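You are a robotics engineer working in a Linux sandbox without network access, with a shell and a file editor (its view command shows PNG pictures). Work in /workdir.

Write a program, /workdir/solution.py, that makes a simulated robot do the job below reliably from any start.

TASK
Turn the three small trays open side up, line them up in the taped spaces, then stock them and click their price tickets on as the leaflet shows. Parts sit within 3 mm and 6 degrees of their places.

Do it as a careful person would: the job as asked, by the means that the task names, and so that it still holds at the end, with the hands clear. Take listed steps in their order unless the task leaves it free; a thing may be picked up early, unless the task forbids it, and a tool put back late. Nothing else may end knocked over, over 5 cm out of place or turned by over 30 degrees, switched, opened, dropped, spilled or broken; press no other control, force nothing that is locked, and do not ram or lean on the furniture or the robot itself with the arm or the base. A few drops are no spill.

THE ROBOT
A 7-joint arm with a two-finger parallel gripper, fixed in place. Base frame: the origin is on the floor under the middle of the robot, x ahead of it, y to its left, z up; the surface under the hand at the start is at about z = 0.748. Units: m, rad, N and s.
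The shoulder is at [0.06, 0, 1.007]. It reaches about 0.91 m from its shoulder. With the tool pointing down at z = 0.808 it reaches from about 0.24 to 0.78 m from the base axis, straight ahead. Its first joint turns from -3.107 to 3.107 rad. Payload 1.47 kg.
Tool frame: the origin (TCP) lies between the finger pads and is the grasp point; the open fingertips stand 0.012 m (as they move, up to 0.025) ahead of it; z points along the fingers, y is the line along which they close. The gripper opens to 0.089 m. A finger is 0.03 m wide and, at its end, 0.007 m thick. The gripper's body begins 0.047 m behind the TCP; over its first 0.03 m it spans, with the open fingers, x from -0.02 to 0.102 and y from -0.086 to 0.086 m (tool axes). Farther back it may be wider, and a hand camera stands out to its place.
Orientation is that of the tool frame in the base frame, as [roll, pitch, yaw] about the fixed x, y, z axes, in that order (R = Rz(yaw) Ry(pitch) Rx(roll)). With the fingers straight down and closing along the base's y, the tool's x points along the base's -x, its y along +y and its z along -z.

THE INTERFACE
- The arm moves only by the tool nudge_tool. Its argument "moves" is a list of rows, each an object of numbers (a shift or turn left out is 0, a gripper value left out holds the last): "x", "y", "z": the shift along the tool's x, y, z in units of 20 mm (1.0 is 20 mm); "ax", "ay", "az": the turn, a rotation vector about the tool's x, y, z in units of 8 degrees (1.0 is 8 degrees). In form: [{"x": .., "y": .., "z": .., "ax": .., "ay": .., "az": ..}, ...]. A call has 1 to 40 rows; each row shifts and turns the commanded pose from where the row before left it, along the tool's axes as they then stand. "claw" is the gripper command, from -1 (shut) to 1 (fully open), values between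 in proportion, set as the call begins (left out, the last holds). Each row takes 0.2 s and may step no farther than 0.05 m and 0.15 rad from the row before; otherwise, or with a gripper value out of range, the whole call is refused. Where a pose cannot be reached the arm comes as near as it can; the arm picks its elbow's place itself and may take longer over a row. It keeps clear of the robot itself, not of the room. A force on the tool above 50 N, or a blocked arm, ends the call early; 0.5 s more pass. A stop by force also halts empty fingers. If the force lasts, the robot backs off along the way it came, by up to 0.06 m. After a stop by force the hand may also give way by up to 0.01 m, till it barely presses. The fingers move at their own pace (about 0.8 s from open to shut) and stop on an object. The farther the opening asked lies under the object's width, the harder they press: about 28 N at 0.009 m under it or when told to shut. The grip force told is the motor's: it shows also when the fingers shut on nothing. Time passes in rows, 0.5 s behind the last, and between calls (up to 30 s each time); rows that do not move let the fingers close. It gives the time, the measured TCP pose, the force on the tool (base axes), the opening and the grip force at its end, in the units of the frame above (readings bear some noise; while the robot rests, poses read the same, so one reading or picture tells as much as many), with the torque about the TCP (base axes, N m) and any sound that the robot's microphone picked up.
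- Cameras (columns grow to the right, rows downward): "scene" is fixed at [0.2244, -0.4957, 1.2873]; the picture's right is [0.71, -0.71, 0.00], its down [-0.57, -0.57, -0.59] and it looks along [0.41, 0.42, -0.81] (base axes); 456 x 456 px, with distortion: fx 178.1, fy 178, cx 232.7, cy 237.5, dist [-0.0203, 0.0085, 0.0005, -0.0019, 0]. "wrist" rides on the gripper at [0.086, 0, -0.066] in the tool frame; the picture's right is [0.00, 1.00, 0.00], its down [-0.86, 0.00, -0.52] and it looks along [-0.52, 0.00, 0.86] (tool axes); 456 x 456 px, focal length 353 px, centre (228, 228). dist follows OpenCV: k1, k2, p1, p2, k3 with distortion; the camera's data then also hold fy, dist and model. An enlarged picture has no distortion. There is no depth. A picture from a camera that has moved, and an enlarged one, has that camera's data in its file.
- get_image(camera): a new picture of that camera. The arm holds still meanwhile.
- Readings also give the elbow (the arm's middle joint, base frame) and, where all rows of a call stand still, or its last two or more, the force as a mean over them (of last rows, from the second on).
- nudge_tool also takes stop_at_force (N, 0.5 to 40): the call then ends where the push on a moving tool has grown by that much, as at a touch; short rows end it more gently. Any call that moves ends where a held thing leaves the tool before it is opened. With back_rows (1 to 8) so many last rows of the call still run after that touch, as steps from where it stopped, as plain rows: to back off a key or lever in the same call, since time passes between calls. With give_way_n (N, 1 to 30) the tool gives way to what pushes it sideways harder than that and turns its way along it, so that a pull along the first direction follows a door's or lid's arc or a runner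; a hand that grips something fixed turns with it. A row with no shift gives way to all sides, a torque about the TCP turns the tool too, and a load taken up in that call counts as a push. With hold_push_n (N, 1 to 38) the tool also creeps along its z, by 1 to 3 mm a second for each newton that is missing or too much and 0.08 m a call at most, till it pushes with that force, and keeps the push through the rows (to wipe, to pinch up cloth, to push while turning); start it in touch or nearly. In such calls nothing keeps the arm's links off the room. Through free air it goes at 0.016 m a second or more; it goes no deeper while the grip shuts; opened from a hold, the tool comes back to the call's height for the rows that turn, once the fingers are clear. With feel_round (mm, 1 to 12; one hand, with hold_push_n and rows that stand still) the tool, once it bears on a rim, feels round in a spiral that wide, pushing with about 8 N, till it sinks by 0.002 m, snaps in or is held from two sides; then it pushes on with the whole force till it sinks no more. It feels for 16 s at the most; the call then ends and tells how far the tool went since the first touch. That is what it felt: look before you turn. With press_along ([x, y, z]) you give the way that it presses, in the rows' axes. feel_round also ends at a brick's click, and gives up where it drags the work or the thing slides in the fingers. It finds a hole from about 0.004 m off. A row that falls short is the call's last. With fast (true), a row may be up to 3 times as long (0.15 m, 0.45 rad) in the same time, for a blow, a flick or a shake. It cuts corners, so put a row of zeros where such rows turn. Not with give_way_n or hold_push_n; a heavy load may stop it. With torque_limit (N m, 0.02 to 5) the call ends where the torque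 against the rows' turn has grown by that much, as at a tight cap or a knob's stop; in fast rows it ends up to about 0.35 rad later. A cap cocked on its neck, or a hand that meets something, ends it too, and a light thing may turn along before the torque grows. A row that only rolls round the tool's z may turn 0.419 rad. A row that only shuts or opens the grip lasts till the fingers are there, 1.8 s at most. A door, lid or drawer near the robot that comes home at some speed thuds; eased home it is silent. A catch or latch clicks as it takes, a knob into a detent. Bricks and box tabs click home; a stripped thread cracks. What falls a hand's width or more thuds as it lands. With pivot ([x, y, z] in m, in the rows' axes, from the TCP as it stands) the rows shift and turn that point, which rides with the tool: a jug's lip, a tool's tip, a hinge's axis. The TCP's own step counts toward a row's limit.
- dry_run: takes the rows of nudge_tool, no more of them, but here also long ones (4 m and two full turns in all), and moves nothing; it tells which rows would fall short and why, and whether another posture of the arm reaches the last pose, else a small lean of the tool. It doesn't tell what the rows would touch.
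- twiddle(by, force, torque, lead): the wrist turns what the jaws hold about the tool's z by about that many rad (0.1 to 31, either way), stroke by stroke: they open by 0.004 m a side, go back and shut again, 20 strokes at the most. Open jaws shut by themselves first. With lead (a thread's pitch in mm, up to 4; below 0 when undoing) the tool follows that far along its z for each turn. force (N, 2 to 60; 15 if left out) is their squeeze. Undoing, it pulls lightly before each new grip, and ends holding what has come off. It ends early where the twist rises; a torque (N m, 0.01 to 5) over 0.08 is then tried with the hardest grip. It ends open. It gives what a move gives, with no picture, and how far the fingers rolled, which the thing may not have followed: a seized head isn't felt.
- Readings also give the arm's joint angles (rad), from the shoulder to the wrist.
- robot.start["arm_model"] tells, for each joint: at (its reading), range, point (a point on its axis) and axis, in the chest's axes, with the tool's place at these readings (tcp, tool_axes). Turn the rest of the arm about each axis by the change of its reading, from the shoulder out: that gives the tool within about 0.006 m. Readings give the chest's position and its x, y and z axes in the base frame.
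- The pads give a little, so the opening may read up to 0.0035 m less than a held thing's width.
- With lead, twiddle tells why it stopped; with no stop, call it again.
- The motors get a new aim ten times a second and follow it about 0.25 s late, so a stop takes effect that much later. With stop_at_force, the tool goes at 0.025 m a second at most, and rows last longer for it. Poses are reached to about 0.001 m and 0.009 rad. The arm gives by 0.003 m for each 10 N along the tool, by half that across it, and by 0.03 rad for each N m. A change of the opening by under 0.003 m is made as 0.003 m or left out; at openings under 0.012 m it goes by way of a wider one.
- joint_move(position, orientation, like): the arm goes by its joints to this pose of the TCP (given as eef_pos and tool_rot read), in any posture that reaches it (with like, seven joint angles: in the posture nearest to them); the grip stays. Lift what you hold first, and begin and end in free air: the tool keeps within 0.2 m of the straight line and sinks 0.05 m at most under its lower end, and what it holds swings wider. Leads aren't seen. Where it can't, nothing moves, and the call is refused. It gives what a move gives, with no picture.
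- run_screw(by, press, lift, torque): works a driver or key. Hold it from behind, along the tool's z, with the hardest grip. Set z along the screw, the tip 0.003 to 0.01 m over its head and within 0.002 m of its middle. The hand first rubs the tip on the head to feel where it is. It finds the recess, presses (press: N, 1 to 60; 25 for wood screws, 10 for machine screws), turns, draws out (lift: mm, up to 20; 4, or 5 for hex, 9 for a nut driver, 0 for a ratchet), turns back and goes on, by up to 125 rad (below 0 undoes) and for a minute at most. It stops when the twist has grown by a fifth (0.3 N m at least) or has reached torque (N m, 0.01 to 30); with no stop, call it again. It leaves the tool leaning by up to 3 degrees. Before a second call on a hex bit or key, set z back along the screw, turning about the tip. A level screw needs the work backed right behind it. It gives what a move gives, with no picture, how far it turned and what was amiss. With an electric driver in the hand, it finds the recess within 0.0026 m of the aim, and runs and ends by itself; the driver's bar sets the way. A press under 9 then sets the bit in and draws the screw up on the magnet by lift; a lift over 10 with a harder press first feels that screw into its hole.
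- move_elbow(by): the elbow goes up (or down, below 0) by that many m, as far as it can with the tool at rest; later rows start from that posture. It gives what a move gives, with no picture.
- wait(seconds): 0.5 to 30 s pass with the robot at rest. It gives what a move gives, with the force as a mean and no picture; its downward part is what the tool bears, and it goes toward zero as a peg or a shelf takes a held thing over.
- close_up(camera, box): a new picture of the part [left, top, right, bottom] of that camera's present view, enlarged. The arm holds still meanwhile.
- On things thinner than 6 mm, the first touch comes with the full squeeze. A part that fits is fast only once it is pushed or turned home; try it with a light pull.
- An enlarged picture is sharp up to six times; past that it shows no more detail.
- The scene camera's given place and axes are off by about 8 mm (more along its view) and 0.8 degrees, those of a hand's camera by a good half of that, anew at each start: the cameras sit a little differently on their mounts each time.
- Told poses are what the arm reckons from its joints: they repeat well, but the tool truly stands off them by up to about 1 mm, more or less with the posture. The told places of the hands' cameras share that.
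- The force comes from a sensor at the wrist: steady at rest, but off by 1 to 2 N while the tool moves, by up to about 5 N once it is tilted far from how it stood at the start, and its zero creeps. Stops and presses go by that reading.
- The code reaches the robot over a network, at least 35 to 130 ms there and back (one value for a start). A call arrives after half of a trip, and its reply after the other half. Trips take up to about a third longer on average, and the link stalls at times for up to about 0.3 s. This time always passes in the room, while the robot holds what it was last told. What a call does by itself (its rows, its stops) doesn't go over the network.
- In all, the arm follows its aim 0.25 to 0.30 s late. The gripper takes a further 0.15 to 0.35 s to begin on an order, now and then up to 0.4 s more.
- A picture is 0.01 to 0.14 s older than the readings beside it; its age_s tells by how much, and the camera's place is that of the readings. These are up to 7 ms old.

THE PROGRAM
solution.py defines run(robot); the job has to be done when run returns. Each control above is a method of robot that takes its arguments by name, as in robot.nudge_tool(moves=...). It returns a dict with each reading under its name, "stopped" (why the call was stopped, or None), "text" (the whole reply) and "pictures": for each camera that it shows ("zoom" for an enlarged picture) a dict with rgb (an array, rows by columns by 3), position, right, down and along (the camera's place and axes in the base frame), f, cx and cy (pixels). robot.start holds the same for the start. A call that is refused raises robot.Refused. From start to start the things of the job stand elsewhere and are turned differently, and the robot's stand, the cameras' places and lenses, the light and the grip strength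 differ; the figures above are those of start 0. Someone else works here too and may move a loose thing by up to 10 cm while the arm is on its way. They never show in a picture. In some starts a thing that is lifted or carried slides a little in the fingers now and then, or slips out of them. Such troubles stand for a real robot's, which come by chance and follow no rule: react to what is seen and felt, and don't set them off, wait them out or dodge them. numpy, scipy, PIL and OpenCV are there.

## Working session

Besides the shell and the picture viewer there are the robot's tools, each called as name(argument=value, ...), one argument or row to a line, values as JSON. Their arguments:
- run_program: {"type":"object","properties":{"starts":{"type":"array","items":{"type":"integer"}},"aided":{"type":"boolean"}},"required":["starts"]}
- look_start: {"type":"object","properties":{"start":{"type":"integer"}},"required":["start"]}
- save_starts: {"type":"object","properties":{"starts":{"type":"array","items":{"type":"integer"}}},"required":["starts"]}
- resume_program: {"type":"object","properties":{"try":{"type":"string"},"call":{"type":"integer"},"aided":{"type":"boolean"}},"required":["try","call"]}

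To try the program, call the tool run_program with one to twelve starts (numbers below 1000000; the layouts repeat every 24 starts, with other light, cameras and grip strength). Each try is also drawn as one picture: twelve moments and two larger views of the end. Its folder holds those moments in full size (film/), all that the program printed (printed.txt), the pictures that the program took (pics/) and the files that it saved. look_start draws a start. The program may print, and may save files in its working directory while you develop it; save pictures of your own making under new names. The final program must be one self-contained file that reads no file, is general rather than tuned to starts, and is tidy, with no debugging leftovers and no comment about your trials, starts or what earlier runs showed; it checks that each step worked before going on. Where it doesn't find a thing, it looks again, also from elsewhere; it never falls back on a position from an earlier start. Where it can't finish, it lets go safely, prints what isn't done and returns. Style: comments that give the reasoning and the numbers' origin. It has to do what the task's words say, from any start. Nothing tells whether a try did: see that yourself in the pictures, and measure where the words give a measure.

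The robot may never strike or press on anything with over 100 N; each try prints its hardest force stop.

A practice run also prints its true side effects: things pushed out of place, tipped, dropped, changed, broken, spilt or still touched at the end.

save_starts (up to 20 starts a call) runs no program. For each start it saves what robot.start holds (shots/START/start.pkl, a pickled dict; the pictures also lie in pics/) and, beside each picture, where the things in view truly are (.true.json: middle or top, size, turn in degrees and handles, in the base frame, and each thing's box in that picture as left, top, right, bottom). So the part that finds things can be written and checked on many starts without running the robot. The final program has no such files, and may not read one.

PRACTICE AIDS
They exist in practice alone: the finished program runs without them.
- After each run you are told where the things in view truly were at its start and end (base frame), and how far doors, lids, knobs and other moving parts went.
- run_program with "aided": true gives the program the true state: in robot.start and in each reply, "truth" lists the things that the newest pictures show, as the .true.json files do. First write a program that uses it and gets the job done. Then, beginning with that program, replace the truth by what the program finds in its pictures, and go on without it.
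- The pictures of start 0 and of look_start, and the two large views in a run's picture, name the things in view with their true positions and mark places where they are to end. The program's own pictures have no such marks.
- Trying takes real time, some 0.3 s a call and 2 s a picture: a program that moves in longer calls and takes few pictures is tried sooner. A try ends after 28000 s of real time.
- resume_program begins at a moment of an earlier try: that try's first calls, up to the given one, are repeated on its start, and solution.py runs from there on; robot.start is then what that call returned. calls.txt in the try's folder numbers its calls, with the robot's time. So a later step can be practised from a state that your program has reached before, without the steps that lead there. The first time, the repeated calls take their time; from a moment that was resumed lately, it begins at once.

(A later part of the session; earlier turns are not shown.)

run_program(
  starts=[1,3,6,7,8,9,10,11,12,16,18,19],
)

```text
start 1: the program crashed; ended at 0 s after 0 calls; force stops 0; side effects: none; picture: runs/049_start1/film.png
truly, at the start (base frame, m): 
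truly, at the end (base frame, m): 
Traceback (most recent call last):
  File "solution.py", line 2452, in run
    try: _run2(robot)
         ~~~~~^^^^^^^
  File "solution.py", line 2422, in run
    def run(robot): _run(Spy(robot))
                    ~~~~^^^^^^^^^^^^
  File "solution.py", line 2346, in run
    while left and attempt(scene, *left[0]):
                   ~~~~~~~^^^^^^^^^^^^^^^^^
  File "solution.py", line 2333, in attempt
    step()
    ~~~~^^
  File "solution.py", line 1387, in get_bearings
    shoot(np.array([x, y, PLATE_TOP]), 0.53, side)
    ~~~~~^^^^^^^^^^^^^^^^^^^^^^^^^^^^^^^^^^^^^^^^^
  File "solution.py", line 1379, in shoot
    self.go_look(target, distance, leaned(Z, side * DEG, lean * DEG), side * DEG)
    ~~~~~~~~~~~~^^^^^^^^^^^^^^^^^^^^^^^^^^^^^^^^^^^^^^^^^^^^^^^^^^^^^^^^^^^^^^^^^
  File "solution.py", line 1212, in go_look
    return self.travel(T, postures[0])
           ~~~~~~~~~~~^^^^^^^^^^^^^^^^
  File "solution.py", line 2435, in travel
    if STATE['t']>3000: raise SystemExit
       ~~~~~^^^^^
KeyError: 't'

start 3: the program crashed; ended at 0 s after 0 calls; force stops 0; side effects: none; picture: runs/049_start3/film.png
truly, at the start (base frame, m): 
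truly, at the end (base frame, m): 
Traceback (most recent call last):
  File "solution.py", line 2452, in run
    try: _run2(robot)
         ~~~~~^^^^^^^
  File "solution.py", line 2422, in run
    def run(robot): _run(Spy(robot))
                    ~~~~^^^^^^^^^^^^
  File "solution.py", line 2346, in run
    while left and attempt(scene, *left[0]):
                   ~~~~~~~^^^^^^^^^^^^^^^^^
  File "solution.py", line 2333, in attempt
    step()
    ~~~~^^
  File "solution.py", line 1387, in get_bearings
    shoot(np.array([x, y, PLATE_TOP]), 0.53, side)
    ~~~~~^^^^^^^^^^^^^^^^^^^^^^^^^^^^^^^^^^^^^^^^^
  File "solution.py", line 1379, in shoot
    self.go_look(target, distance, leaned(Z, side * DEG, lean * DEG), side * DEG)
    ~~~~~~~~~~~~^^^^^^^^^^^^^^^^^^^^^^^^^^^^^^^^^^^^^^^^^^^^^^^^^^^^^^^^^^^^^^^^^
  File "solution.py", line 1212, in go_look
    return self.travel(T, postures[0])
           ~~~~~~~~~~~^^^^^^^^^^^^^^^^
  File "solution.py", line 2435, in travel
    if STATE['t']>3000: raise SystemExit
       ~~~~~^^^^^
KeyError: 't'

start 6: the program crashed; ended at 0 s after 0 calls; force stops 0; side effects: none; picture: runs/049_start6/film.png
truly, at the start (base frame, m): 
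truly, at the end (base frame, m): 
Traceback (most recent call last):
  File "solution.py", line 2452, in run
    try: _run2(robot)
         ~~~~~^^^^^^^
  File "solution.py", line 2422, in run
    def run(robot): _run(Spy(robot))
                    ~~~~^^^^^^^^^^^^
  File "solution.py", line 2346, in run
    while left and attempt(scene, *left[0]):
                   ~~~~~~~^^^^^^^^^^^^^^^^^
  File "solution.py", line 2333, in attempt
    step()
    ~~~~^^
  File "solution.py", line 1387, in get_bearings
    shoot(np.array([x, y, PLATE_TOP]), 0.53, side)
    ~~~~~^^^^^^^^^^^^^^^^^^^^^^^^^^^^^^^^^^^^^^^^^
  File "solution.py", line 1379, in shoot
    self.go_look(target, distance, leaned(Z, side * DEG, lean * DEG), side * DEG)
    ~~~~~~~~~~~~^^^^^^^^^^^^^^^^^^^^^^^^^^^^^^^^^^^^^^^^^^^^^^^^^^^^^^^^^^^^^^^^^
  File "solution.py", line 1212, in go_look
    return self.travel(T, postures[0])
           ~~~~~~~~~~~^^^^^^^^^^^^^^^^
  File "solution.py", line 2435, in travel
    if STATE['t']>3000: raise SystemExit
       ~~~~~^^^^^
KeyError: 't'

start 7: the program crashed; ended at 0 s after 0 calls; force stops 0; side effects: none; picture: runs/049_start7/film.png
truly, at the start (base frame, m): 
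truly, at the end (base frame, m): 
Traceback (most recent call last):
  File "solution.py", line 2452, in run
    try: _run2(robot)
         ~~~~~^^^^^^^
  File "solution.py", line 2422, in run
    def run(robot): _run(Spy(robot))
                    ~~~~^^^^^^^^^^^^
  File "solution.py", line 2346, in run
    while left and attempt(scene, *left[0]):
                   ~~~~~~~^^^^^^^^^^^^^^^^^
  File "solution.py", line 2333, in attempt
    step()
    ~~~~^^
  File "solution.py", line 1387, in get_bearings
    shoot(np.array([x, y, PLATE_TOP]), 0.53, side)
    ~~~~~^^^^^^^^^^^^^^^^^^^^^^^^^^^^^^^^^^^^^^^^^
  File "solution.py", line 1379, in shoot
    self.go_look(target, distance, leaned(Z, side * DEG, lean * DEG), side * DEG)
    ~~~~~~~~~~~~^^^^^^^^^^^^^^^^^^^^^^^^^^^^^^^^^^^^^^^^^^^^^^^^^^^^^^^^^^^^^^^^^
  File "solution.py", line 1212, in go_look
    return self.travel(T, postures[0])
           ~~~~~~~~~~~^^^^^^^^^^^^^^^^
  File "solution.py", line 2435, in travel
    if STATE['t']>3000: raise SystemExit
       ~~~~~^^^^^
KeyError: 't'

start 8: the program crashed; ended at 0 s after 0 calls; force stops 0; side effects: none; picture: runs/049_start8/film.png
truly, at the start (base frame, m): 
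truly, at the end (base frame, m): 
Traceback (most recent call last):
  File "solution.py", line 2452, in run
    try: _run2(robot)
         ~~~~~^^^^^^^
  File "solution.py", line 2422, in run
    def run(robot): _run(Spy(robot))
                    ~~~~^^^^^^^^^^^^
  File "solution.py", line 2346, in run
    while left and attempt(scene, *left[0]):
                   ~~~~~~~^^^^^^^^^^^^^^^^^
  File "solution.py", line 2333, in attempt
    step()
    ~~~~^^
  File "solution.py", line 1387, in get_bearings
    shoot(np.array([x, y, PLATE_TOP]), 0.53, side)
    ~~~~~^^^^^^^^^^^^^^^^^^^^^^^^^^^^^^^^^^^^^^^^^
  File "solution.py", line 1379, in shoot
    self.go_look(target, distance, leaned(Z, side * DEG, lean * DEG), side * DEG)
    ~~~~~~~~~~~~^^^^^^^^^^^^^^^^^^^^^^^^^^^^^^^^^^^^^^^^^^^^^^^^^^^^^^^^^^^^^^^^^
  File "solution.py", line 1212, in go_look
    return self.travel(T, postures[0])
           ~~~~~~~~~~~^^^^^^^^^^^^^^^^
  File "solution.py", line 2435, in travel
    if STATE['t']>3000: raise SystemExit
       ~~~~~^^^^^
KeyError: 't'

start 9: the program crashed; ended at 0 s after 0 calls; force stops 0; side effects: none; picture: runs/049_start9/film.png
truly, at the start (base frame, m): 
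truly, at the end (base frame, m): 
Traceback (most recent call last):
  File "solution.py", line 2452, in run
    try: _run2(robot)
         ~~~~~^^^^^^^
  File "solution.py", line 2422, in run
    def run(robot): _run(Spy(robot))
                    ~~~~^^^^^^^^^^^^
  File "solution.py", line 2346, in run
    while left and attempt(scene, *left[0]):
                   ~~~~~~~^^^^^^^^^^^^^^^^^
  File "solution.py", line 2333, in attempt
    step()
    ~~~~^^
  File "solution.py", line 1387, in get_bearings
    shoot(np.array([x, y, PLATE_TOP]), 0.53, side)
    ~~~~~^^^^^^^^^^^^^^^^^^^^^^^^^^^^^^^^^^^^^^^^^
  File "solution.py", line 1379, in shoot
    self.go_look(target, distance, leaned(Z, side * DEG, lean * DEG), side * DEG)
    ~~~~~~~~~~~~^^^^^^^^^^^^^^^^^^^^^^^^^^^^^^^^^^^^^^^^^^^^^^^^^^^^^^^^^^^^^^^^^
  File "solution.py", line 1212, in go_look
    return self.travel(T, postures[0])
           ~~~~~~~~~~~^^^^^^^^^^^^^^^^
  File "solution.py", line 2435, in travel
    if STATE['t']>3000: raise SystemExit
       ~~~~~^^^^^
KeyError: 't'

start 10: the program crashed; ended at 0 s after 0 calls; force stops 0; side effects: none; picture: runs/049_start10/film.png
truly, at the start (base frame, m): 
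truly, at the end (base frame, m): 
Traceback (most recent call last):
  File "solution.py", line 2452, in run
    try: _run2(robot)
         ~~~~~^^^^^^^
  File "solution.py", line 2422, in run
    def run(robot): _run(Spy(robot))
                    ~~~~^^^^^^^^^^^^
  File "solution.py", line 2346, in run
    while left and attempt(scene, *left[0]):
                   ~~~~~~~^^^^^^^^^^^^^^^^^
  File "solution.py", line 2333, in attempt
    step()
    ~~~~^^
  File "solution.py", line 1387, in get_bearings
    shoot(np.array([x, y, PLATE_TOP]), 0.53, side)
    ~~~~~^^^^^^^^^^^^^^^^^^^^^^^^^^^^^^^^^^^^^^^^^
  File "solution.py", line 1379, in shoot
    self.go_look(target, distance, leaned(Z, side * DEG, lean * DEG), side * DEG)
    ~~~~~~~~~~~~^^^^^^^^^^^^^^^^^^^^^^^^^^^^^^^^^^^^^^^^^^^^^^^^^^^^^^^^^^^^^^^^^
  File "solution.py", line 1212, in go_look
    return self.travel(T, postures[0])
           ~~~~~~~~~~~^^^^^^^^^^^^^^^^
  File "solution.py", line 2435, in travel
    if STATE['t']>3000: raise SystemExit
       ~~~~~^^^^^
KeyError: 't'

start 11: the program crashed; ended at 0 s after 0 calls; force stops 0; side effects: none; picture: runs/049_start11/film.png
truly, at the start (base frame, m): 
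truly, at the end (base frame, m): 
Traceback (most recent call last):
  File "solution.py", line 2452, in run
    try: _run2(robot)
         ~~~~~^^^^^^^
  File "solution.py", line 2422, in run
    def run(robot): _run(Spy(robot))
                    ~~~~^^^^^^^^^^^^
  File "solution.py", line 2346, in run
    while left and attempt(scene, *left[0]):
                   ~~~~~~~^^^^^^^^^^^^^^^^^
  File "solution.py", line 2333, in attempt
    step()
    ~~~~^^
  File "solution.py", line 1387, in get_bearings
    shoot(np.array([x, y, PLATE_TOP]), 0.53, side)
    ~~~~~^^^^^^^^^^^^^^^^^^^^^^^^^^^^^^^^^^^^^^^^^
  File "solution.py", line 1379, in shoot
    self.go_look(target, distance, leaned(Z, side * DEG, lean * DEG), side * DEG)
    ~~~~~~~~~~~~^^^^^^^^^^^^^^^^^^^^^^^^^^^^^^^^^^^^^^^^^^^^^^^^^^^^^^^^^^^^^^^^^
  File "solution.py", line 1212, in go_look
    return self.travel(T, postures[0])
           ~~~~~~~~~~~^^^^^^^^^^^^^^^^
  File "solution.py", line 2435, in travel
    if STATE['t']>3000: raise SystemExit
       ~~~~~^^^^^
KeyError: 't'

start 12: the program crashed; ended at 0 s after 0 calls; force stops 0; side effects: none; picture: runs/049_start12/film.png
truly, at the start (base frame, m): 
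truly, at the end (base frame, m): 
Traceback (most recent call last):
  File "solution.py", line 2452, in run
    try: _run2(robot)
         ~~~~~^^^^^^^
  File "solution.py", line 2422, in run
    def run(robot): _run(Spy(robot))
                    ~~~~^^^^^^^^^^^^
  File "solution.py", line 2346, in run
    while left and attempt(scene, *left[0]):
                   ~~~~~~~^^^^^^^^^^^^^^^^^
  File "solution.py", line 2333, in attempt
    step()
    ~~~~^^
  File "solution.py", line 1387, in get_bearings
    shoot(np.array([x, y, PLATE_TOP]), 0.53, side)
    ~~~~~^^^^^^^^^^^^^^^^^^^^^^^^^^^^^^^^^^^^^^^^^
  File "solution.py", line 1379, in shoot
    self.go_look(target, distance, leaned(Z, side * DEG, lean * DEG), side * DEG)
    ~~~~~~~~~~~~^^^^^^^^^^^^^^^^^^^^^^^^^^^^^^^^^^^^^^^^^^^^^^^^^^^^^^^^^^^^^^^^^
  File "solution.py", line 1212, in go_look
    return self.travel(T, postures[0])
           ~~~~~~~~~~~^^^^^^^^^^^^^^^^
  File "solution.py", line 2435, in travel
    if STATE['t']>3000: raise SystemExit
       ~~~~~^^^^^
KeyError: 't'

start 16: the program crashed; ended at 0 s after 0 calls; force stops 0; side effects: none; picture: runs/049_start16/film.png
truly, at the start (base frame, m): 
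truly, at the end (base frame, m): 
Traceback (most recent call last):
  File "solution.py", line 2452, in run
    try: _run2(robot)
         ~~~~~^^^^^^^
  File "solution.py", line 2422, in run
    def run(robot): _run(Spy(robot))
                    ~~~~^^^^^^^^^^^^
  File "solution.py", line 2346, in run
    while left and attempt(scene, *left[0]):
                   ~~~~~~~^^^^^^^^^^^^^^^^^
  File "solution.py", line 2333, in attempt
    step()
    ~~~~^^
  File "solution.py", line 1387, in get_bearings
    shoot(np.array([x, y, PLATE_TOP]), 0.53, side)
    ~~~~~^^^^^^^^^^^^^^^^^^^^^^^^^^^^^^^^^^^^^^^^^
  File "solution.py", line 1379, in shoot
    self.go_look(target, distance, leaned(Z, side * DEG, lean * DEG), side * DEG)
    ~~~~~~~~~~~~^^^^^^^^^^^^^^^^^^^^^^^^^^^^^^^^^^^^^^^^^^^^^^^^^^^^^^^^^^^^^^^^^
  File "solution.py", line 1212, in go_look
    return self.travel(T, postures[0])
           ~~~~~~~~~~~^^^^^^^^^^^^^^^^
  File "solution.py", line 2435, in travel
    if STATE['t']>3000: raise SystemExit
       ~~~~~^^^^^
KeyError: 't'

start 18: the program crashed; ended at 0 s after 0 calls; force stops 0; side effects: none; picture: runs/049_start18/film.png
truly, at the start (base frame, m): 
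truly, at the end (base frame, m): 
Traceback (most recent call last):
  File "solution.py", line 2452, in run
    try: _run2(robot)
         ~~~~~^^^^^^^
  File "solution.py", line 2422, in run
    def run(robot): _run(Spy(robot))
                    ~~~~^^^^^^^^^^^^
  File "solution.py", line 2346, in run
    while left and attempt(scene, *left[0]):
                   ~~~~~~~^^^^^^^^^^^^^^^^^
  File "solution.py", line 2333, in attempt
    step()
    ~~~~^^
  File "solution.py", line 1387, in get_bearings
    shoot(np.array([x, y, PLATE_TOP]), 0.53, side)
    ~~~~~^^^^^^^^^^^^^^^^^^^^^^^^^^^^^^^^^^^^^^^^^
  File "solution.py", line 1379, in shoot
    self.go_look(target, distance, leaned(Z, side * DEG, lean * DEG), side * DEG)
    ~~~~~~~~~~~~^^^^^^^^^^^^^^^^^^^^^^^^^^^^^^^^^^^^^^^^^^^^^^^^^^^^^^^^^^^^^^^^^
  File "solution.py", line 1212, in go_look
    return self.travel(T, postures[0])
           ~~~~~~~~~~~^^^^^^^^^^^^^^^^
  File "solution.py", line 2435, in travel
    if STATE['t']>3000: raise SystemExit
       ~~~~~^^^^^
KeyError: 't'

start 19: the program crashed; ended at 0 s after 0 calls; force stops 0; side effects: none; picture: runs/049_start19/film.png
truly, at the start (base frame, m): 
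truly, at the end (base frame, m): 
Traceback (most recent call last):
  File "solution.py", line 2452, in run
    try: _run2(robot)
         ~~~~~^^^^^^^
  File "solution.py", line 2422, in run
    def run(robot): _run(Spy(robot))
                    ~~~~^^^^^^^^^^^^
  File "solution.py", line 2346, in run
    while left and attempt(scene, *left[0]):
                   ~~~~~~~^^^^^^^^^^^^^^^^^
  File "solution.py", line 2333, in attempt
    step()
    ~~~~^^
  File "solution.py", line 1387, in get_bearings
    shoot(np.array([x, y, PLATE_TOP]), 0.53, side)
    ~~~~~^^^^^^^^^^^^^^^^^^^^^^^^^^^^^^^^^^^^^^^^^
  File "solution.py", line 1379, in shoot
    self.go_look(target, distance, leaned(Z, side * DEG, lean * DEG), side * DEG)
    ~~~~~~~~~~~~^^^^^^^^^^^^^^^^^^^^^^^^^^^^^^^^^^^^^^^^^^^^^^^^^^^^^^^^^^^^^^^^^
  File "solution.py", line 1212, in go_look
    return self.travel(T, postures[0])
           ~~~~~~~~~~~^^^^^^^^^^^^^^^^
  File "solution.py", line 2435, in travel
    if STATE['t']>3000: raise SystemExit
       ~~~~~^^^^^
KeyError: 't'
```

```bash
cd /workdir && cat dev/x24.py && cat dev/build.sh && wc -l src/*.py && ls runs | tail -5
```

```text
# test harness: lets things fall on the way
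_travel=Scene.travel
DROPS={'n':0}
def travel(self,T,posture,load=None):
    a=self.arm
    if 'rng' not in DROPS: DROPS['rng']=np.random.default_rng(int(abs(a.robot.start['joint angles'][0])*1e4+abs(a.robot.start['pictures']['wrist']['rgb'].sum())%1000)+SEED)
    rng=DROPS['rng']
    if STATE['t']>3000: raise SystemExit
    if load and self.taken:
        kind=self.taken.kind; goal=apply(inverse(self.plate),T[:3,3])
        if goal[0]<0.09 and abs(goal[1])<0.4 and DROPS.get(kind,0)<3 and rng.random()<(0.35 if kind=='carton' else 0.6):
            stops=next(self.routes(a.posture,posture,hand(round(a.gap,3))+load,straight=True),None)
            if stops is not None:
                qs=np.vstack([np.linspace(p,q,5)[1:] for p,q in zip([a.posture]+stops,stops)]); poses=a.model.forward(qs)[0]
                x=apply(inverse(self.plate),poses[:,:3,3])[:,0]; ok=np.nonzero(x<0.15)[0]
                i=rng.choice(ok); way=list(poses[3:i:4])+[poses[i]]
                if a.can_slide(way):
                    a.slide(*way); DROPS[kind]=DROPS.get(kind,0)+1
                    LOG('INJECT',str(self.taken),apply(inverse(self.plate),a.tool[:3,3])*1e3)
                    a.grip(min(OPEN,a.gap+0.02)); raise Trouble('injected drop')
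    return _travel(self,T,posture,load)
Scene.travel=travel
_run2=run
def run(robot):
    try: _run2(robot)
    except SystemExit: print('time is up')
SEED=0
#!/bin/bash
# usage: build.sh [experiment.py]
cd /workdir; cat src/*.py dev/dbg.py $@ > solution.py; python -c "import ast;ast.parse(open('solution.py').read())"
   246 src/a_head.py
   578 src/b_vision.py
   177 src/c_arm.py
   435 src/d_scene.py
   238 src/e_plan.py
   240 src/f_trays.py
    95 src/g_cartons.py
   156 src/h_tickets.py
   143 src/i_mishaps.py
    40 src/z_run.py
  2348 total
049_start3
049_start6
049_start7
049_start8
049_start9
```

```bash
cd /workdir && cat src/a_head.py src/c_arm.py
```

```text
"""Sets up the tray display: turns three trays over into their taped spaces, stocks them with
cartons and clicks the price tickets on.

Every step looks with the hand camera, acts, and looks again; it is repeated until the picture
shows it done. Units are m, rad and N, in the robot's base frame unless a comment says otherwise.
"""
from dataclasses import dataclass, replace
from functools import cached_property, lru_cache, partial
from itertools import product

import cv2
import numpy as np
from scipy.ndimage import gaussian_filter1d
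from scipy.optimize import least_squares
from scipy.spatial.transform import Rotation

DEG = np.pi / 180
X, Y, Z = np.eye(3)

# The plate. Sizes were measured with the hand camera, the places of the parts on the leaflet's
# "from above" panel. The plate's frame lies on its top, in the middle of the middle space, with x
# away from the shopper (the robot) and y to the left.
PLATE_TOP = 0.756                   # first guess only: the height is measured with the tape
PLATE_THICK = 0.016
PLATE_HALF = (0.130, 0.440)
PLATE_MIDDLE = -0.014
TAPE_HALF = (0.086, 0.114)          # to the middle of the 5 mm tape
SPACE_PITCH = 0.238
STUD_X = -0.125
STUD_HEIGHT = 0.008
BENCH_X, BENCH_Y = (-0.190, 0.50), 0.600            # its left end stands against a wall
SPACES = {"green": 1, "yellow": 0, "blue": -1}      # from left to right, as on the leaflet
CARTON_PITCH = 0.058
NUMBER = {"carton": 3, "ticket": 1}                 # of each colour

# The parts and the leaflet, measured with the hand camera.
CARTON = {"green": (0.090, 0.042, 0.040), "yellow": (0.095, 0.040, 0.055),
          "blue": (0.100, 0.040, 0.046)}
TRAY_RIM = (0.0821, 0.1124, 0.0378)                 # half width, half length, corner radius
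TRAY_BASE = (0.0717, 0.1014, 0.0275)
TRAY_FILLET, TRAY_LEAN = 0.0117, 14 * DEG           # at the foot of its walls; of its walls
TRAY_HEIGHT = 0.0603                # over the handles, on which a tray stands when upside down
HANDLE = 0.014                      # they rise so far above the rim
TRAY_FLOOR = 0.003
TICKET_LENGTH, TICKET_HEIGHT, CARD = 0.070, 0.049, 0.004
FOOT_WIDTH, FOOT_HEIGHT = 0.020, 0.009
# A lying ticket rests on the edge of its foot and the top of its card.
LYING = np.arctan2((FOOT_WIDTH - CARD) / 2, TICKET_HEIGHT - FOOT_HEIGHT)
LEAFLET_HALF, LEAFLET_LENGTH, LEAFLET_LEAN = 0.210, 0.300, 28 * DEG

# The hand camera in the tool frame, and how far it looks back from the tool's z.
CAMERA = np.array([0.086, 0.0, -0.066])
CAMERA_TILT = np.arctan2(0.517, 0.856)
OPEN = 0.0887


class Trouble(Exception):
    """A step didn't go as planned. Whoever catches this backs off, looks again and retries."""


# ---------------------------------------------------------------------------------- geometry

def turn(vector):
    return cv2.Rodrigues(np.asarray(vector, float))[0]


def pose(place=(0, 0, 0), axes=None):
    """A frame as a 4 x 4 matrix."""
    T = np.eye(4)
    T[:3, 3] = place
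    if axes is not None:
        T[:3, :3] = axes
    return T


def flat(x, y, z, yaw=0.0):
    return pose((x, y, z), turn(Z * yaw))


def spun(vector):
    return pose(axes=turn(vector))


def tool_pose(place, y, z):
    return pose(place, np.column_stack([np.cross(y, z), y, z]))


def shifted(T, by):
    return pose(by) @ T


def about(point, vector):
    """A turn about a point."""
    return pose(point) @ spun(vector) @ pose(-point)


def inverse(T):
    return pose(-T[:3, 3] @ T[:3, :3], T[:3, :3].T)


def apply(T, points):
    return np.asarray(points) @ T[:3, :3].T + T[:3, 3]


def yaw_of(T):
    return np.arctan2(T[1, 0], T[0, 0])


def heading(yaw):
    return np.array([np.cos(yaw), np.sin(yaw), 0.0])


def wrap(angle, period=2 * np.pi):
    return (angle + period / 2) % period - period / 2


def twist(A, B):
    """The turn from A to B as a rotation vector in A's axes."""
    return Rotation.from_matrix(A[:3, :3].T @ B[:3, :3]).as_rotvec()


def apart(A, B):
    return np.linalg.norm(A[:3, 3] - B[:3, 3])


def between(A, B, count):
    """So many evenly spaced poses from A to B, both included."""
    way, spin = (B - A)[:3, 3], twist(A, B)
    return np.array([pose(A[:3, 3] + part * way, A[:3, :3] @ turn(part * spin))
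                     for part in np.linspace(0, 1, count)])


def off_by(frame, goal):
    """The distance on the level and the angle between two frames; a half turn makes no difference."""
    return np.linalg.norm((frame - goal)[:2, 3]), abs(wrap(yaw_of(frame) - yaw_of(goal), np.pi))


def near(frame, goal, distance, degrees):
    away, angle = off_by(frame, goal)
    return away < distance and angle < degrees * DEG


def facing(frame, goal):
    """The frame, half turned if that brings it nearer to the goal."""
    return frame @ spun(Z * np.pi * (frame[:3, 0] @ goal[:3, 0] < 0))


def unit(v):
    return v / (np.linalg.norm(v, axis=-1, keepdims=True) + 1e-12)


class Solid:
    """A set of boxes: their frames and half sizes."""
    SIGNS = np.array(list(product((-1, 1), repeat=3)))

    def __init__(self, frames=(), halves=()):
        self.frames, self.halves = np.reshape(frames, (-1, 4, 4)), np.reshape(halves, (-1, 3))

    @staticmethod
    def of(*spans):
        """From pairs of opposite corners."""
        low, high = np.array(spans, float).transpose(1, 0, 2)
        return Solid([pose(middle) for middle in (low + high) / 2], np.abs(high - low) / 2)

    def __add__(self, other):
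        return Solid(np.vstack([self.frames, other.frames]), np.vstack([self.halves, other.halves]))

    def moved(self, poses):
        """A copy at a pose, or one at each of several."""
        poses = np.reshape(poses, (-1, 1, 4, 4))
        return Solid(poses @ self.frames, np.tile(self.halves, (len(poses), 1)))

    def corners(self):
        return [apply(T, self.SIGNS * half) for T, half in zip(self.frames, self.halves)]

    def local(self, points):
        """The points in each box's frame."""
        return (points - self.frames[:, None, :3, 3]) @ self.frames[:, :3, :3]

    def entry(self, eye, points):
        """For each box and point: after what part of the way from the eye to the point that line
        enters the box. It is infinite where the line misses."""
        start = self.local(eye[None])
        way = (self.local(points) - start + 1e-12).transpose(2, 0, 1).copy()
        middle, half = -start.transpose(2, 0, 1) / way, np.abs(self.halves.T[..., None] / way)
        enter, leave = (middle - half).max(0), (middle + half).min(0)
        return np.where((enter < leave) & (leave > 0), enter, np.inf)

    def hides(self, eye, points):
        return (self.entry(eye, points) < 1).any(0)

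    def spacing(self, other, limit=0.03):
        """The least gap between the two (below zero where they overlap), up to `limit`. For each
        pair of boxes it is the widest gap along any of their 15 separating axes."""
        outside = np.abs(other.local(self.frames[:, :3, 3])) - other.halves[:, None]
        near = np.linalg.norm(np.maximum(outside, 0), axis=2) - np.linalg.norm(self.halves, axis=1)
        j, i = np.nonzero(near < limit)
        if not len(i):
            return limit
        back = self.frames[i, :3, :3].transpose(0, 2, 1)
        R, t = back @ other.frames[j, :3, :3], back @ (other.frames[j] - self.frames[i])[:, :3, 3:]
        a, b, size = self.halves[i][:, :, None], other.halves[j][:, None], np.abs(R)
        u, v = [1, 2, 0], [2, 0, 1]
        edges = (np.abs(t[:, v] * R[:, u] - t[:, u] * R[:, v]) - a[:, u] * size[:, v]
                 - a[:, v] * size[:, u] - b[..., u] * size[..., v] - b[..., v] * size[..., u])
        edges = np.where(size < 0.999, edges / np.sqrt(np.maximum(1 - R ** 2, 1e-3)), -1)
        mine = np.abs(t) - a - (size * b).sum(2, keepdims=True)
        theirs = np.abs((t * R).sum(1)) - b[:, 0] - (size * a).sum(1)
        gaps = np.max([edges.max((1, 2)), mine.max((1, 2)), theirs.max(1)], axis=0)
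        return min(limit, gaps.min())


def fingertip(gap):
    """How far the fingertips stand ahead of the TCP: they swing on links of 55 mm."""
    return np.sqrt(0.055 ** 2 - (gap / 2 - 0.0089) ** 2) - 0.030


@lru_cache(maxsize=None)
def fingers(gap):
    """Both fingers in the tool frame: pad, the rib on its back (felt out on an edge), link and
    knuckle."""
    y, z = gap / 2, fingertip(gap)
    knuckle = 0.057 + 0.33 * gap
    parts = [(0.015, y, y + 0.007, z, z - 0.036), (0.007, y, y + 0.0145, z - 0.008, z - 0.040),
             (0.011, y + 0.004, y + 0.022, z - 0.039, z - 0.048),
             (0.015, y + 0.004, y + 0.034, z - 0.048, z - 0.062),
             (0.015, 0.020, knuckle, z - 0.062, -0.095)]
    return Solid.of(*[((-x, side * y0, z0), (x, side * y1, z1))
                      for side in (-1, 1) for x, y0, y1, z0, z1 in parts])


# The gripper's nose and body, the plug on its back, the camera and its stalk.
PALM = Solid.of(((-0.020, -0.035, -0.047), (0.020, 0.035, -0.077)),
                ((-0.038, -0.052, -0.077), (0.038, 0.052, -0.150)),
                ((-0.043, -0.043, -0.150), (0.043, 0.043, -0.270)),
                ((-0.062, -0.022, -0.080), (-0.038, 0.022, -0.135)),
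                ((0.070, -0.016, -0.054), (0.104, 0.016, -0.070)),
                ((0.070, -0.016, -0.070), (0.114, 0.016, -0.098)),
                ((0.038, -0.008, -0.080), (0.090, 0.008, -0.140)))


@lru_cache(maxsize=None)
def hand(gap):
    return fingers(gap) + PALM


# ----------------------------------------------------------------------------------- the arm

class Kinematics:
    """The arm's joints, from the model that the robot tells. A posture is seven joint angles."""
    # Elbow up and wrist unrolled, as the arm stands over the bench; the others vary the wrist.
    SEEDS = np.array([(0, 0.1, 0, 1.6, q5, q6, q7) for q7 in (-2.4, -0.8, 0.8, 2.4)
                      for q5, q6 in ((0, 1.4), (-1.1, 1.0), (1.1, 1.0), (0, -0.4))])

    def __init__(self, start):
        model, self.shoulder = start["arm_model"], np.array(start["chest position"])
        self.zero = np.array(model["at"])
        self.low, self.high = np.array(model["range"], float).T
        self.low[4], self.high[4] = -2.0, 2.0       # to and from a flipped wrist the hand swings wide
        self.points, self.axes = model["point"] + self.shoulder, unit(np.array(model["axis"]))
        self.tool = pose(model["tcp"] + self.shoulder, np.array(model["tool_axes"]).T)
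        self.shoulder = self.points[0]
        self.cross = np.cross(np.eye(3), self.axes[:, None])

    def forward(self, postures):
        """For each posture: the tool's pose, and a point on each joint's axis and its direction."""
        angles = (np.atleast_2d(postures) - self.zero).T[..., None, None]
        steps = np.tile(np.eye(4), angles.shape[:2] + (1, 1))
        steps[..., :3, :3] += (np.sin(angles) * self.cross[:, None]
                               + (1 - np.cos(angles)) * (self.cross @ self.cross)[:, None])
        pivots = self.points[:, None, :, None]
        steps[..., :3, 3:] = pivots - steps[..., :3, :3] @ pivots
        for i in range(1, 7):
            steps[i] = steps[i - 1] @ steps[i]
        points = steps[..., :3, :3] @ pivots + steps[..., :3, 3:]
        axes = steps[..., :3, :3] @ self.axes[:, None, :, None]
        return steps[6] @ self.tool, points[..., 0].swapaxes(0, 1), axes[..., 0].swapaxes(0, 1)

    def in_reach(self, T):
        """The wrist lies 0.247 behind the TCP and 0.076 to any side. Upper arm and forearm add up
        to 0.649, of which 12 mm are kept back: near full stretch the arm moves badly."""
        x, y, z = apply(inverse(T), self.shoulder)
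        return np.hypot(np.hypot(x, y) - 0.076, z + 0.247) < 0.637

    def solve(self, poses, postures):
        """Damped Newton steps from the given postures. Gives postures and which of them arrived."""
        q = np.array(np.atleast_2d(postures), float)
        for _ in range(30):
            tool, points, axes = self.forward(q)
            spin = np.cross(tool[:, :3, :3], poses[..., :3, :3], axis=-2).sum(-1) / 2
            miss = np.c_[poses[..., :3, 3] - tool[:, :3, 3], 0.3 * spin]
            arrived = (np.linalg.norm(miss, axis=1) < 3e-4) & (np.abs(tool - poses).max((1, 2)) < 0.01)
            if arrived.all():
                break
            J = np.concatenate([np.cross(axes, tool[:, None, :3, 3] - points), 0.3 * axes], 2)
            step = (J @ np.linalg.solve(J.swapaxes(1, 2) @ J + 3e-4 * np.eye(6), miss[..., None]))[..., 0]
            step /= np.maximum(1, 2 * np.abs(step).max(1, keepdims=True))
            q = np.clip(q + step, self.low + 0.04, self.high - 0.04)
        return q, arrived

    def strain(self, q, near):
        """Low for a posture far from the limits, with the elbow up, the wrist little rolled, and
        not far from `near`."""
        room = np.minimum(q - self.low, self.high - q)
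        return (4 * (np.maximum(0, 0.5 - room) ** 2).sum() + 0.3 * q[2] ** 2 + 0.1 * q[4] ** 2
                + 0.04 * np.abs(q - near).sum())

    def postures(self, T, near):
        """The postures that reach a pose, best first."""
        if not self.in_reach(T):
            return []
        seeds = self.SEEDS.copy()
        wrist = apply(T, (0, 0, -0.247)) - self.shoulder
        seeds[:, 0] = np.arctan2(wrist[1], wrist[0])
        q, arrived = self.solve(T, seeds)
        kept = []
        for posture in sorted(q[arrived], key=lambda posture: self.strain(posture, near)):
            if all(np.abs(posture - other).max() > 1.0 for other in kept):
                kept.append(posture)
        return kept

    def follow(self, posture, poses):
        """The postures along a path that starts near `posture`; None where it can't be followed."""
        path = [posture]
        for T in poses:
            q, arrived = self.solve(T, path[-1])
            if not (self.in_reach(T) and arrived[0]) or np.abs(q[0] - path[-1]).max() > 0.6:
                return None
            path.append(q[0])
        return np.array(path[1:])

    def links(self, postures):
        """Cubes along the arm from the elbow to the last joint; its links are under 0.1 thick."""
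        points = self.forward(postures)[1]
        parts = np.linspace(0, 1, 6)[:, None, None]
        places = np.vstack([points[:, 3] + parts * (points[:, 4] - points[:, 3]), points[None, :, 6]])
        frames = np.tile(np.eye(4), (places.size // 3, 1, 1))
        frames[:, :3, 3] = places.reshape(-1, 3)
        return Solid(frames, np.full((len(frames), 3), 0.05))


class Arm:
    """The robot's controls. `aim` is the commanded pose, from which rows count; `tool` is the
    measured one."""

    def __init__(self, robot):
        self.robot, self.model = robot, Kinematics(robot.start)
        self.read(robot.start)
        self.aim, self.opening = self.tool, OPEN

    def read(self, reply):
        self.tool = pose(reply["eef_pos"], Rotation.from_euler("xyz", reply["tool_rot"]).as_matrix())
        self.posture, self.gap = np.array(reply["joint angles"]), reply["finger_gap"]
        self.force, self.heard = np.array(reply["wrist_force"]), reply.get("heard")
        self.holding = reply["finger_force"] > 5 and self.gap > 0.001
        return reply["stopped"]

    def call(self, control, **arguments):
        try:
            return self.read(control(**arguments))
        except self.robot.Refused as refusal:
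            raise Trouble(f"the robot refused a move: {refusal}") from None

    def rows(self, stops, step, angle):
        """Rows (in units of 20 mm and 8 degrees) along straight lines through the stops, each at
        most `step` long and turning by at most `angle`."""
        rows = []
        for start, stop in zip([self.aim, *stops], stops):
            spin = twist(start, stop)
            count = 1 + int(max(apart(start, stop) / step, np.linalg.norm(spin) / angle))
            for T in between(start, stop, count + 1)[:-1]:
                shift = (stop - start)[:3, 3] @ T[:3, :3] / 0.02
                values = np.r_[shift, spin / (8 * DEG)] / count
                rows.append(dict(zip(("x", "y", "z", "ax", "ay", "az"), values.tolist())))
        return rows

    def can_slide(self, stops):
        """Whether the robot can lead the tool through the stops from the posture that it is in."""
        try:
            return "every row is in reach" in self.robot.dry_run(moves=self.rows(stops, 1, 1))["text"]
        except self.robot.Refused:
            return False

    def slide(self, *stops, step=0.03, pressing=False, **options):
        """Moves in straight lines, by `step` every 0.2 s. Gives whether a touch that was asked for
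        ended the move. While `pressing`, the tool is expected to stay behind its aim."""
        rows, stopped = self.rows(stops, step, min(8 * step, 0.13)), None
        while rows and not stopped:
            stopped = self.call(self.robot.nudge_tool, moves=rows[:40], **options)
            rows = rows[40:]
        self.aim = self.tool if stopped else stops[-1]
        if stopped and "stop_at_force" in options:
            return True
        if stopped or (not pressing and apart(self.tool, self.aim) > 0.008):
            raise Trouble(stopped or "the tool hasn't got where it was sent")
        return False

    def swing(self, T, posture):
        """Moves by the joints, through free air. If the robot finds no way, the tool is led along
        the path that it would take with the joints moving evenly."""
        try:
            stopped = self.call(self.robot.joint_move, position=T[:3, 3].tolist(), like=posture.tolist(),
                                orientation=Rotation.from_matrix(T[:3, :3]).as_euler("xyz").tolist())
        except Trouble:
            LOG('REFUSED', self.posture, posture)
            self.slide(*self.model.forward(np.linspace(self.posture, posture, 9)[1:-1])[0], T)
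            return
        self.aim = self.tool if stopped else T
        if stopped:
            raise Trouble(stopped)

    def claw(self, opening):
        self.opening = round(opening, 4)
        return float(np.clip(2 * opening / 0.089 - 1, -1, 1))

    def grip(self, opening):
        if round(opening, 4) != self.opening:
            self.call(self.robot.nudge_tool, moves=[{}], claw=self.claw(opening))

    def picture(self):
        return self.robot.get_image(camera="wrist")["pictures"]["wrist"]
```

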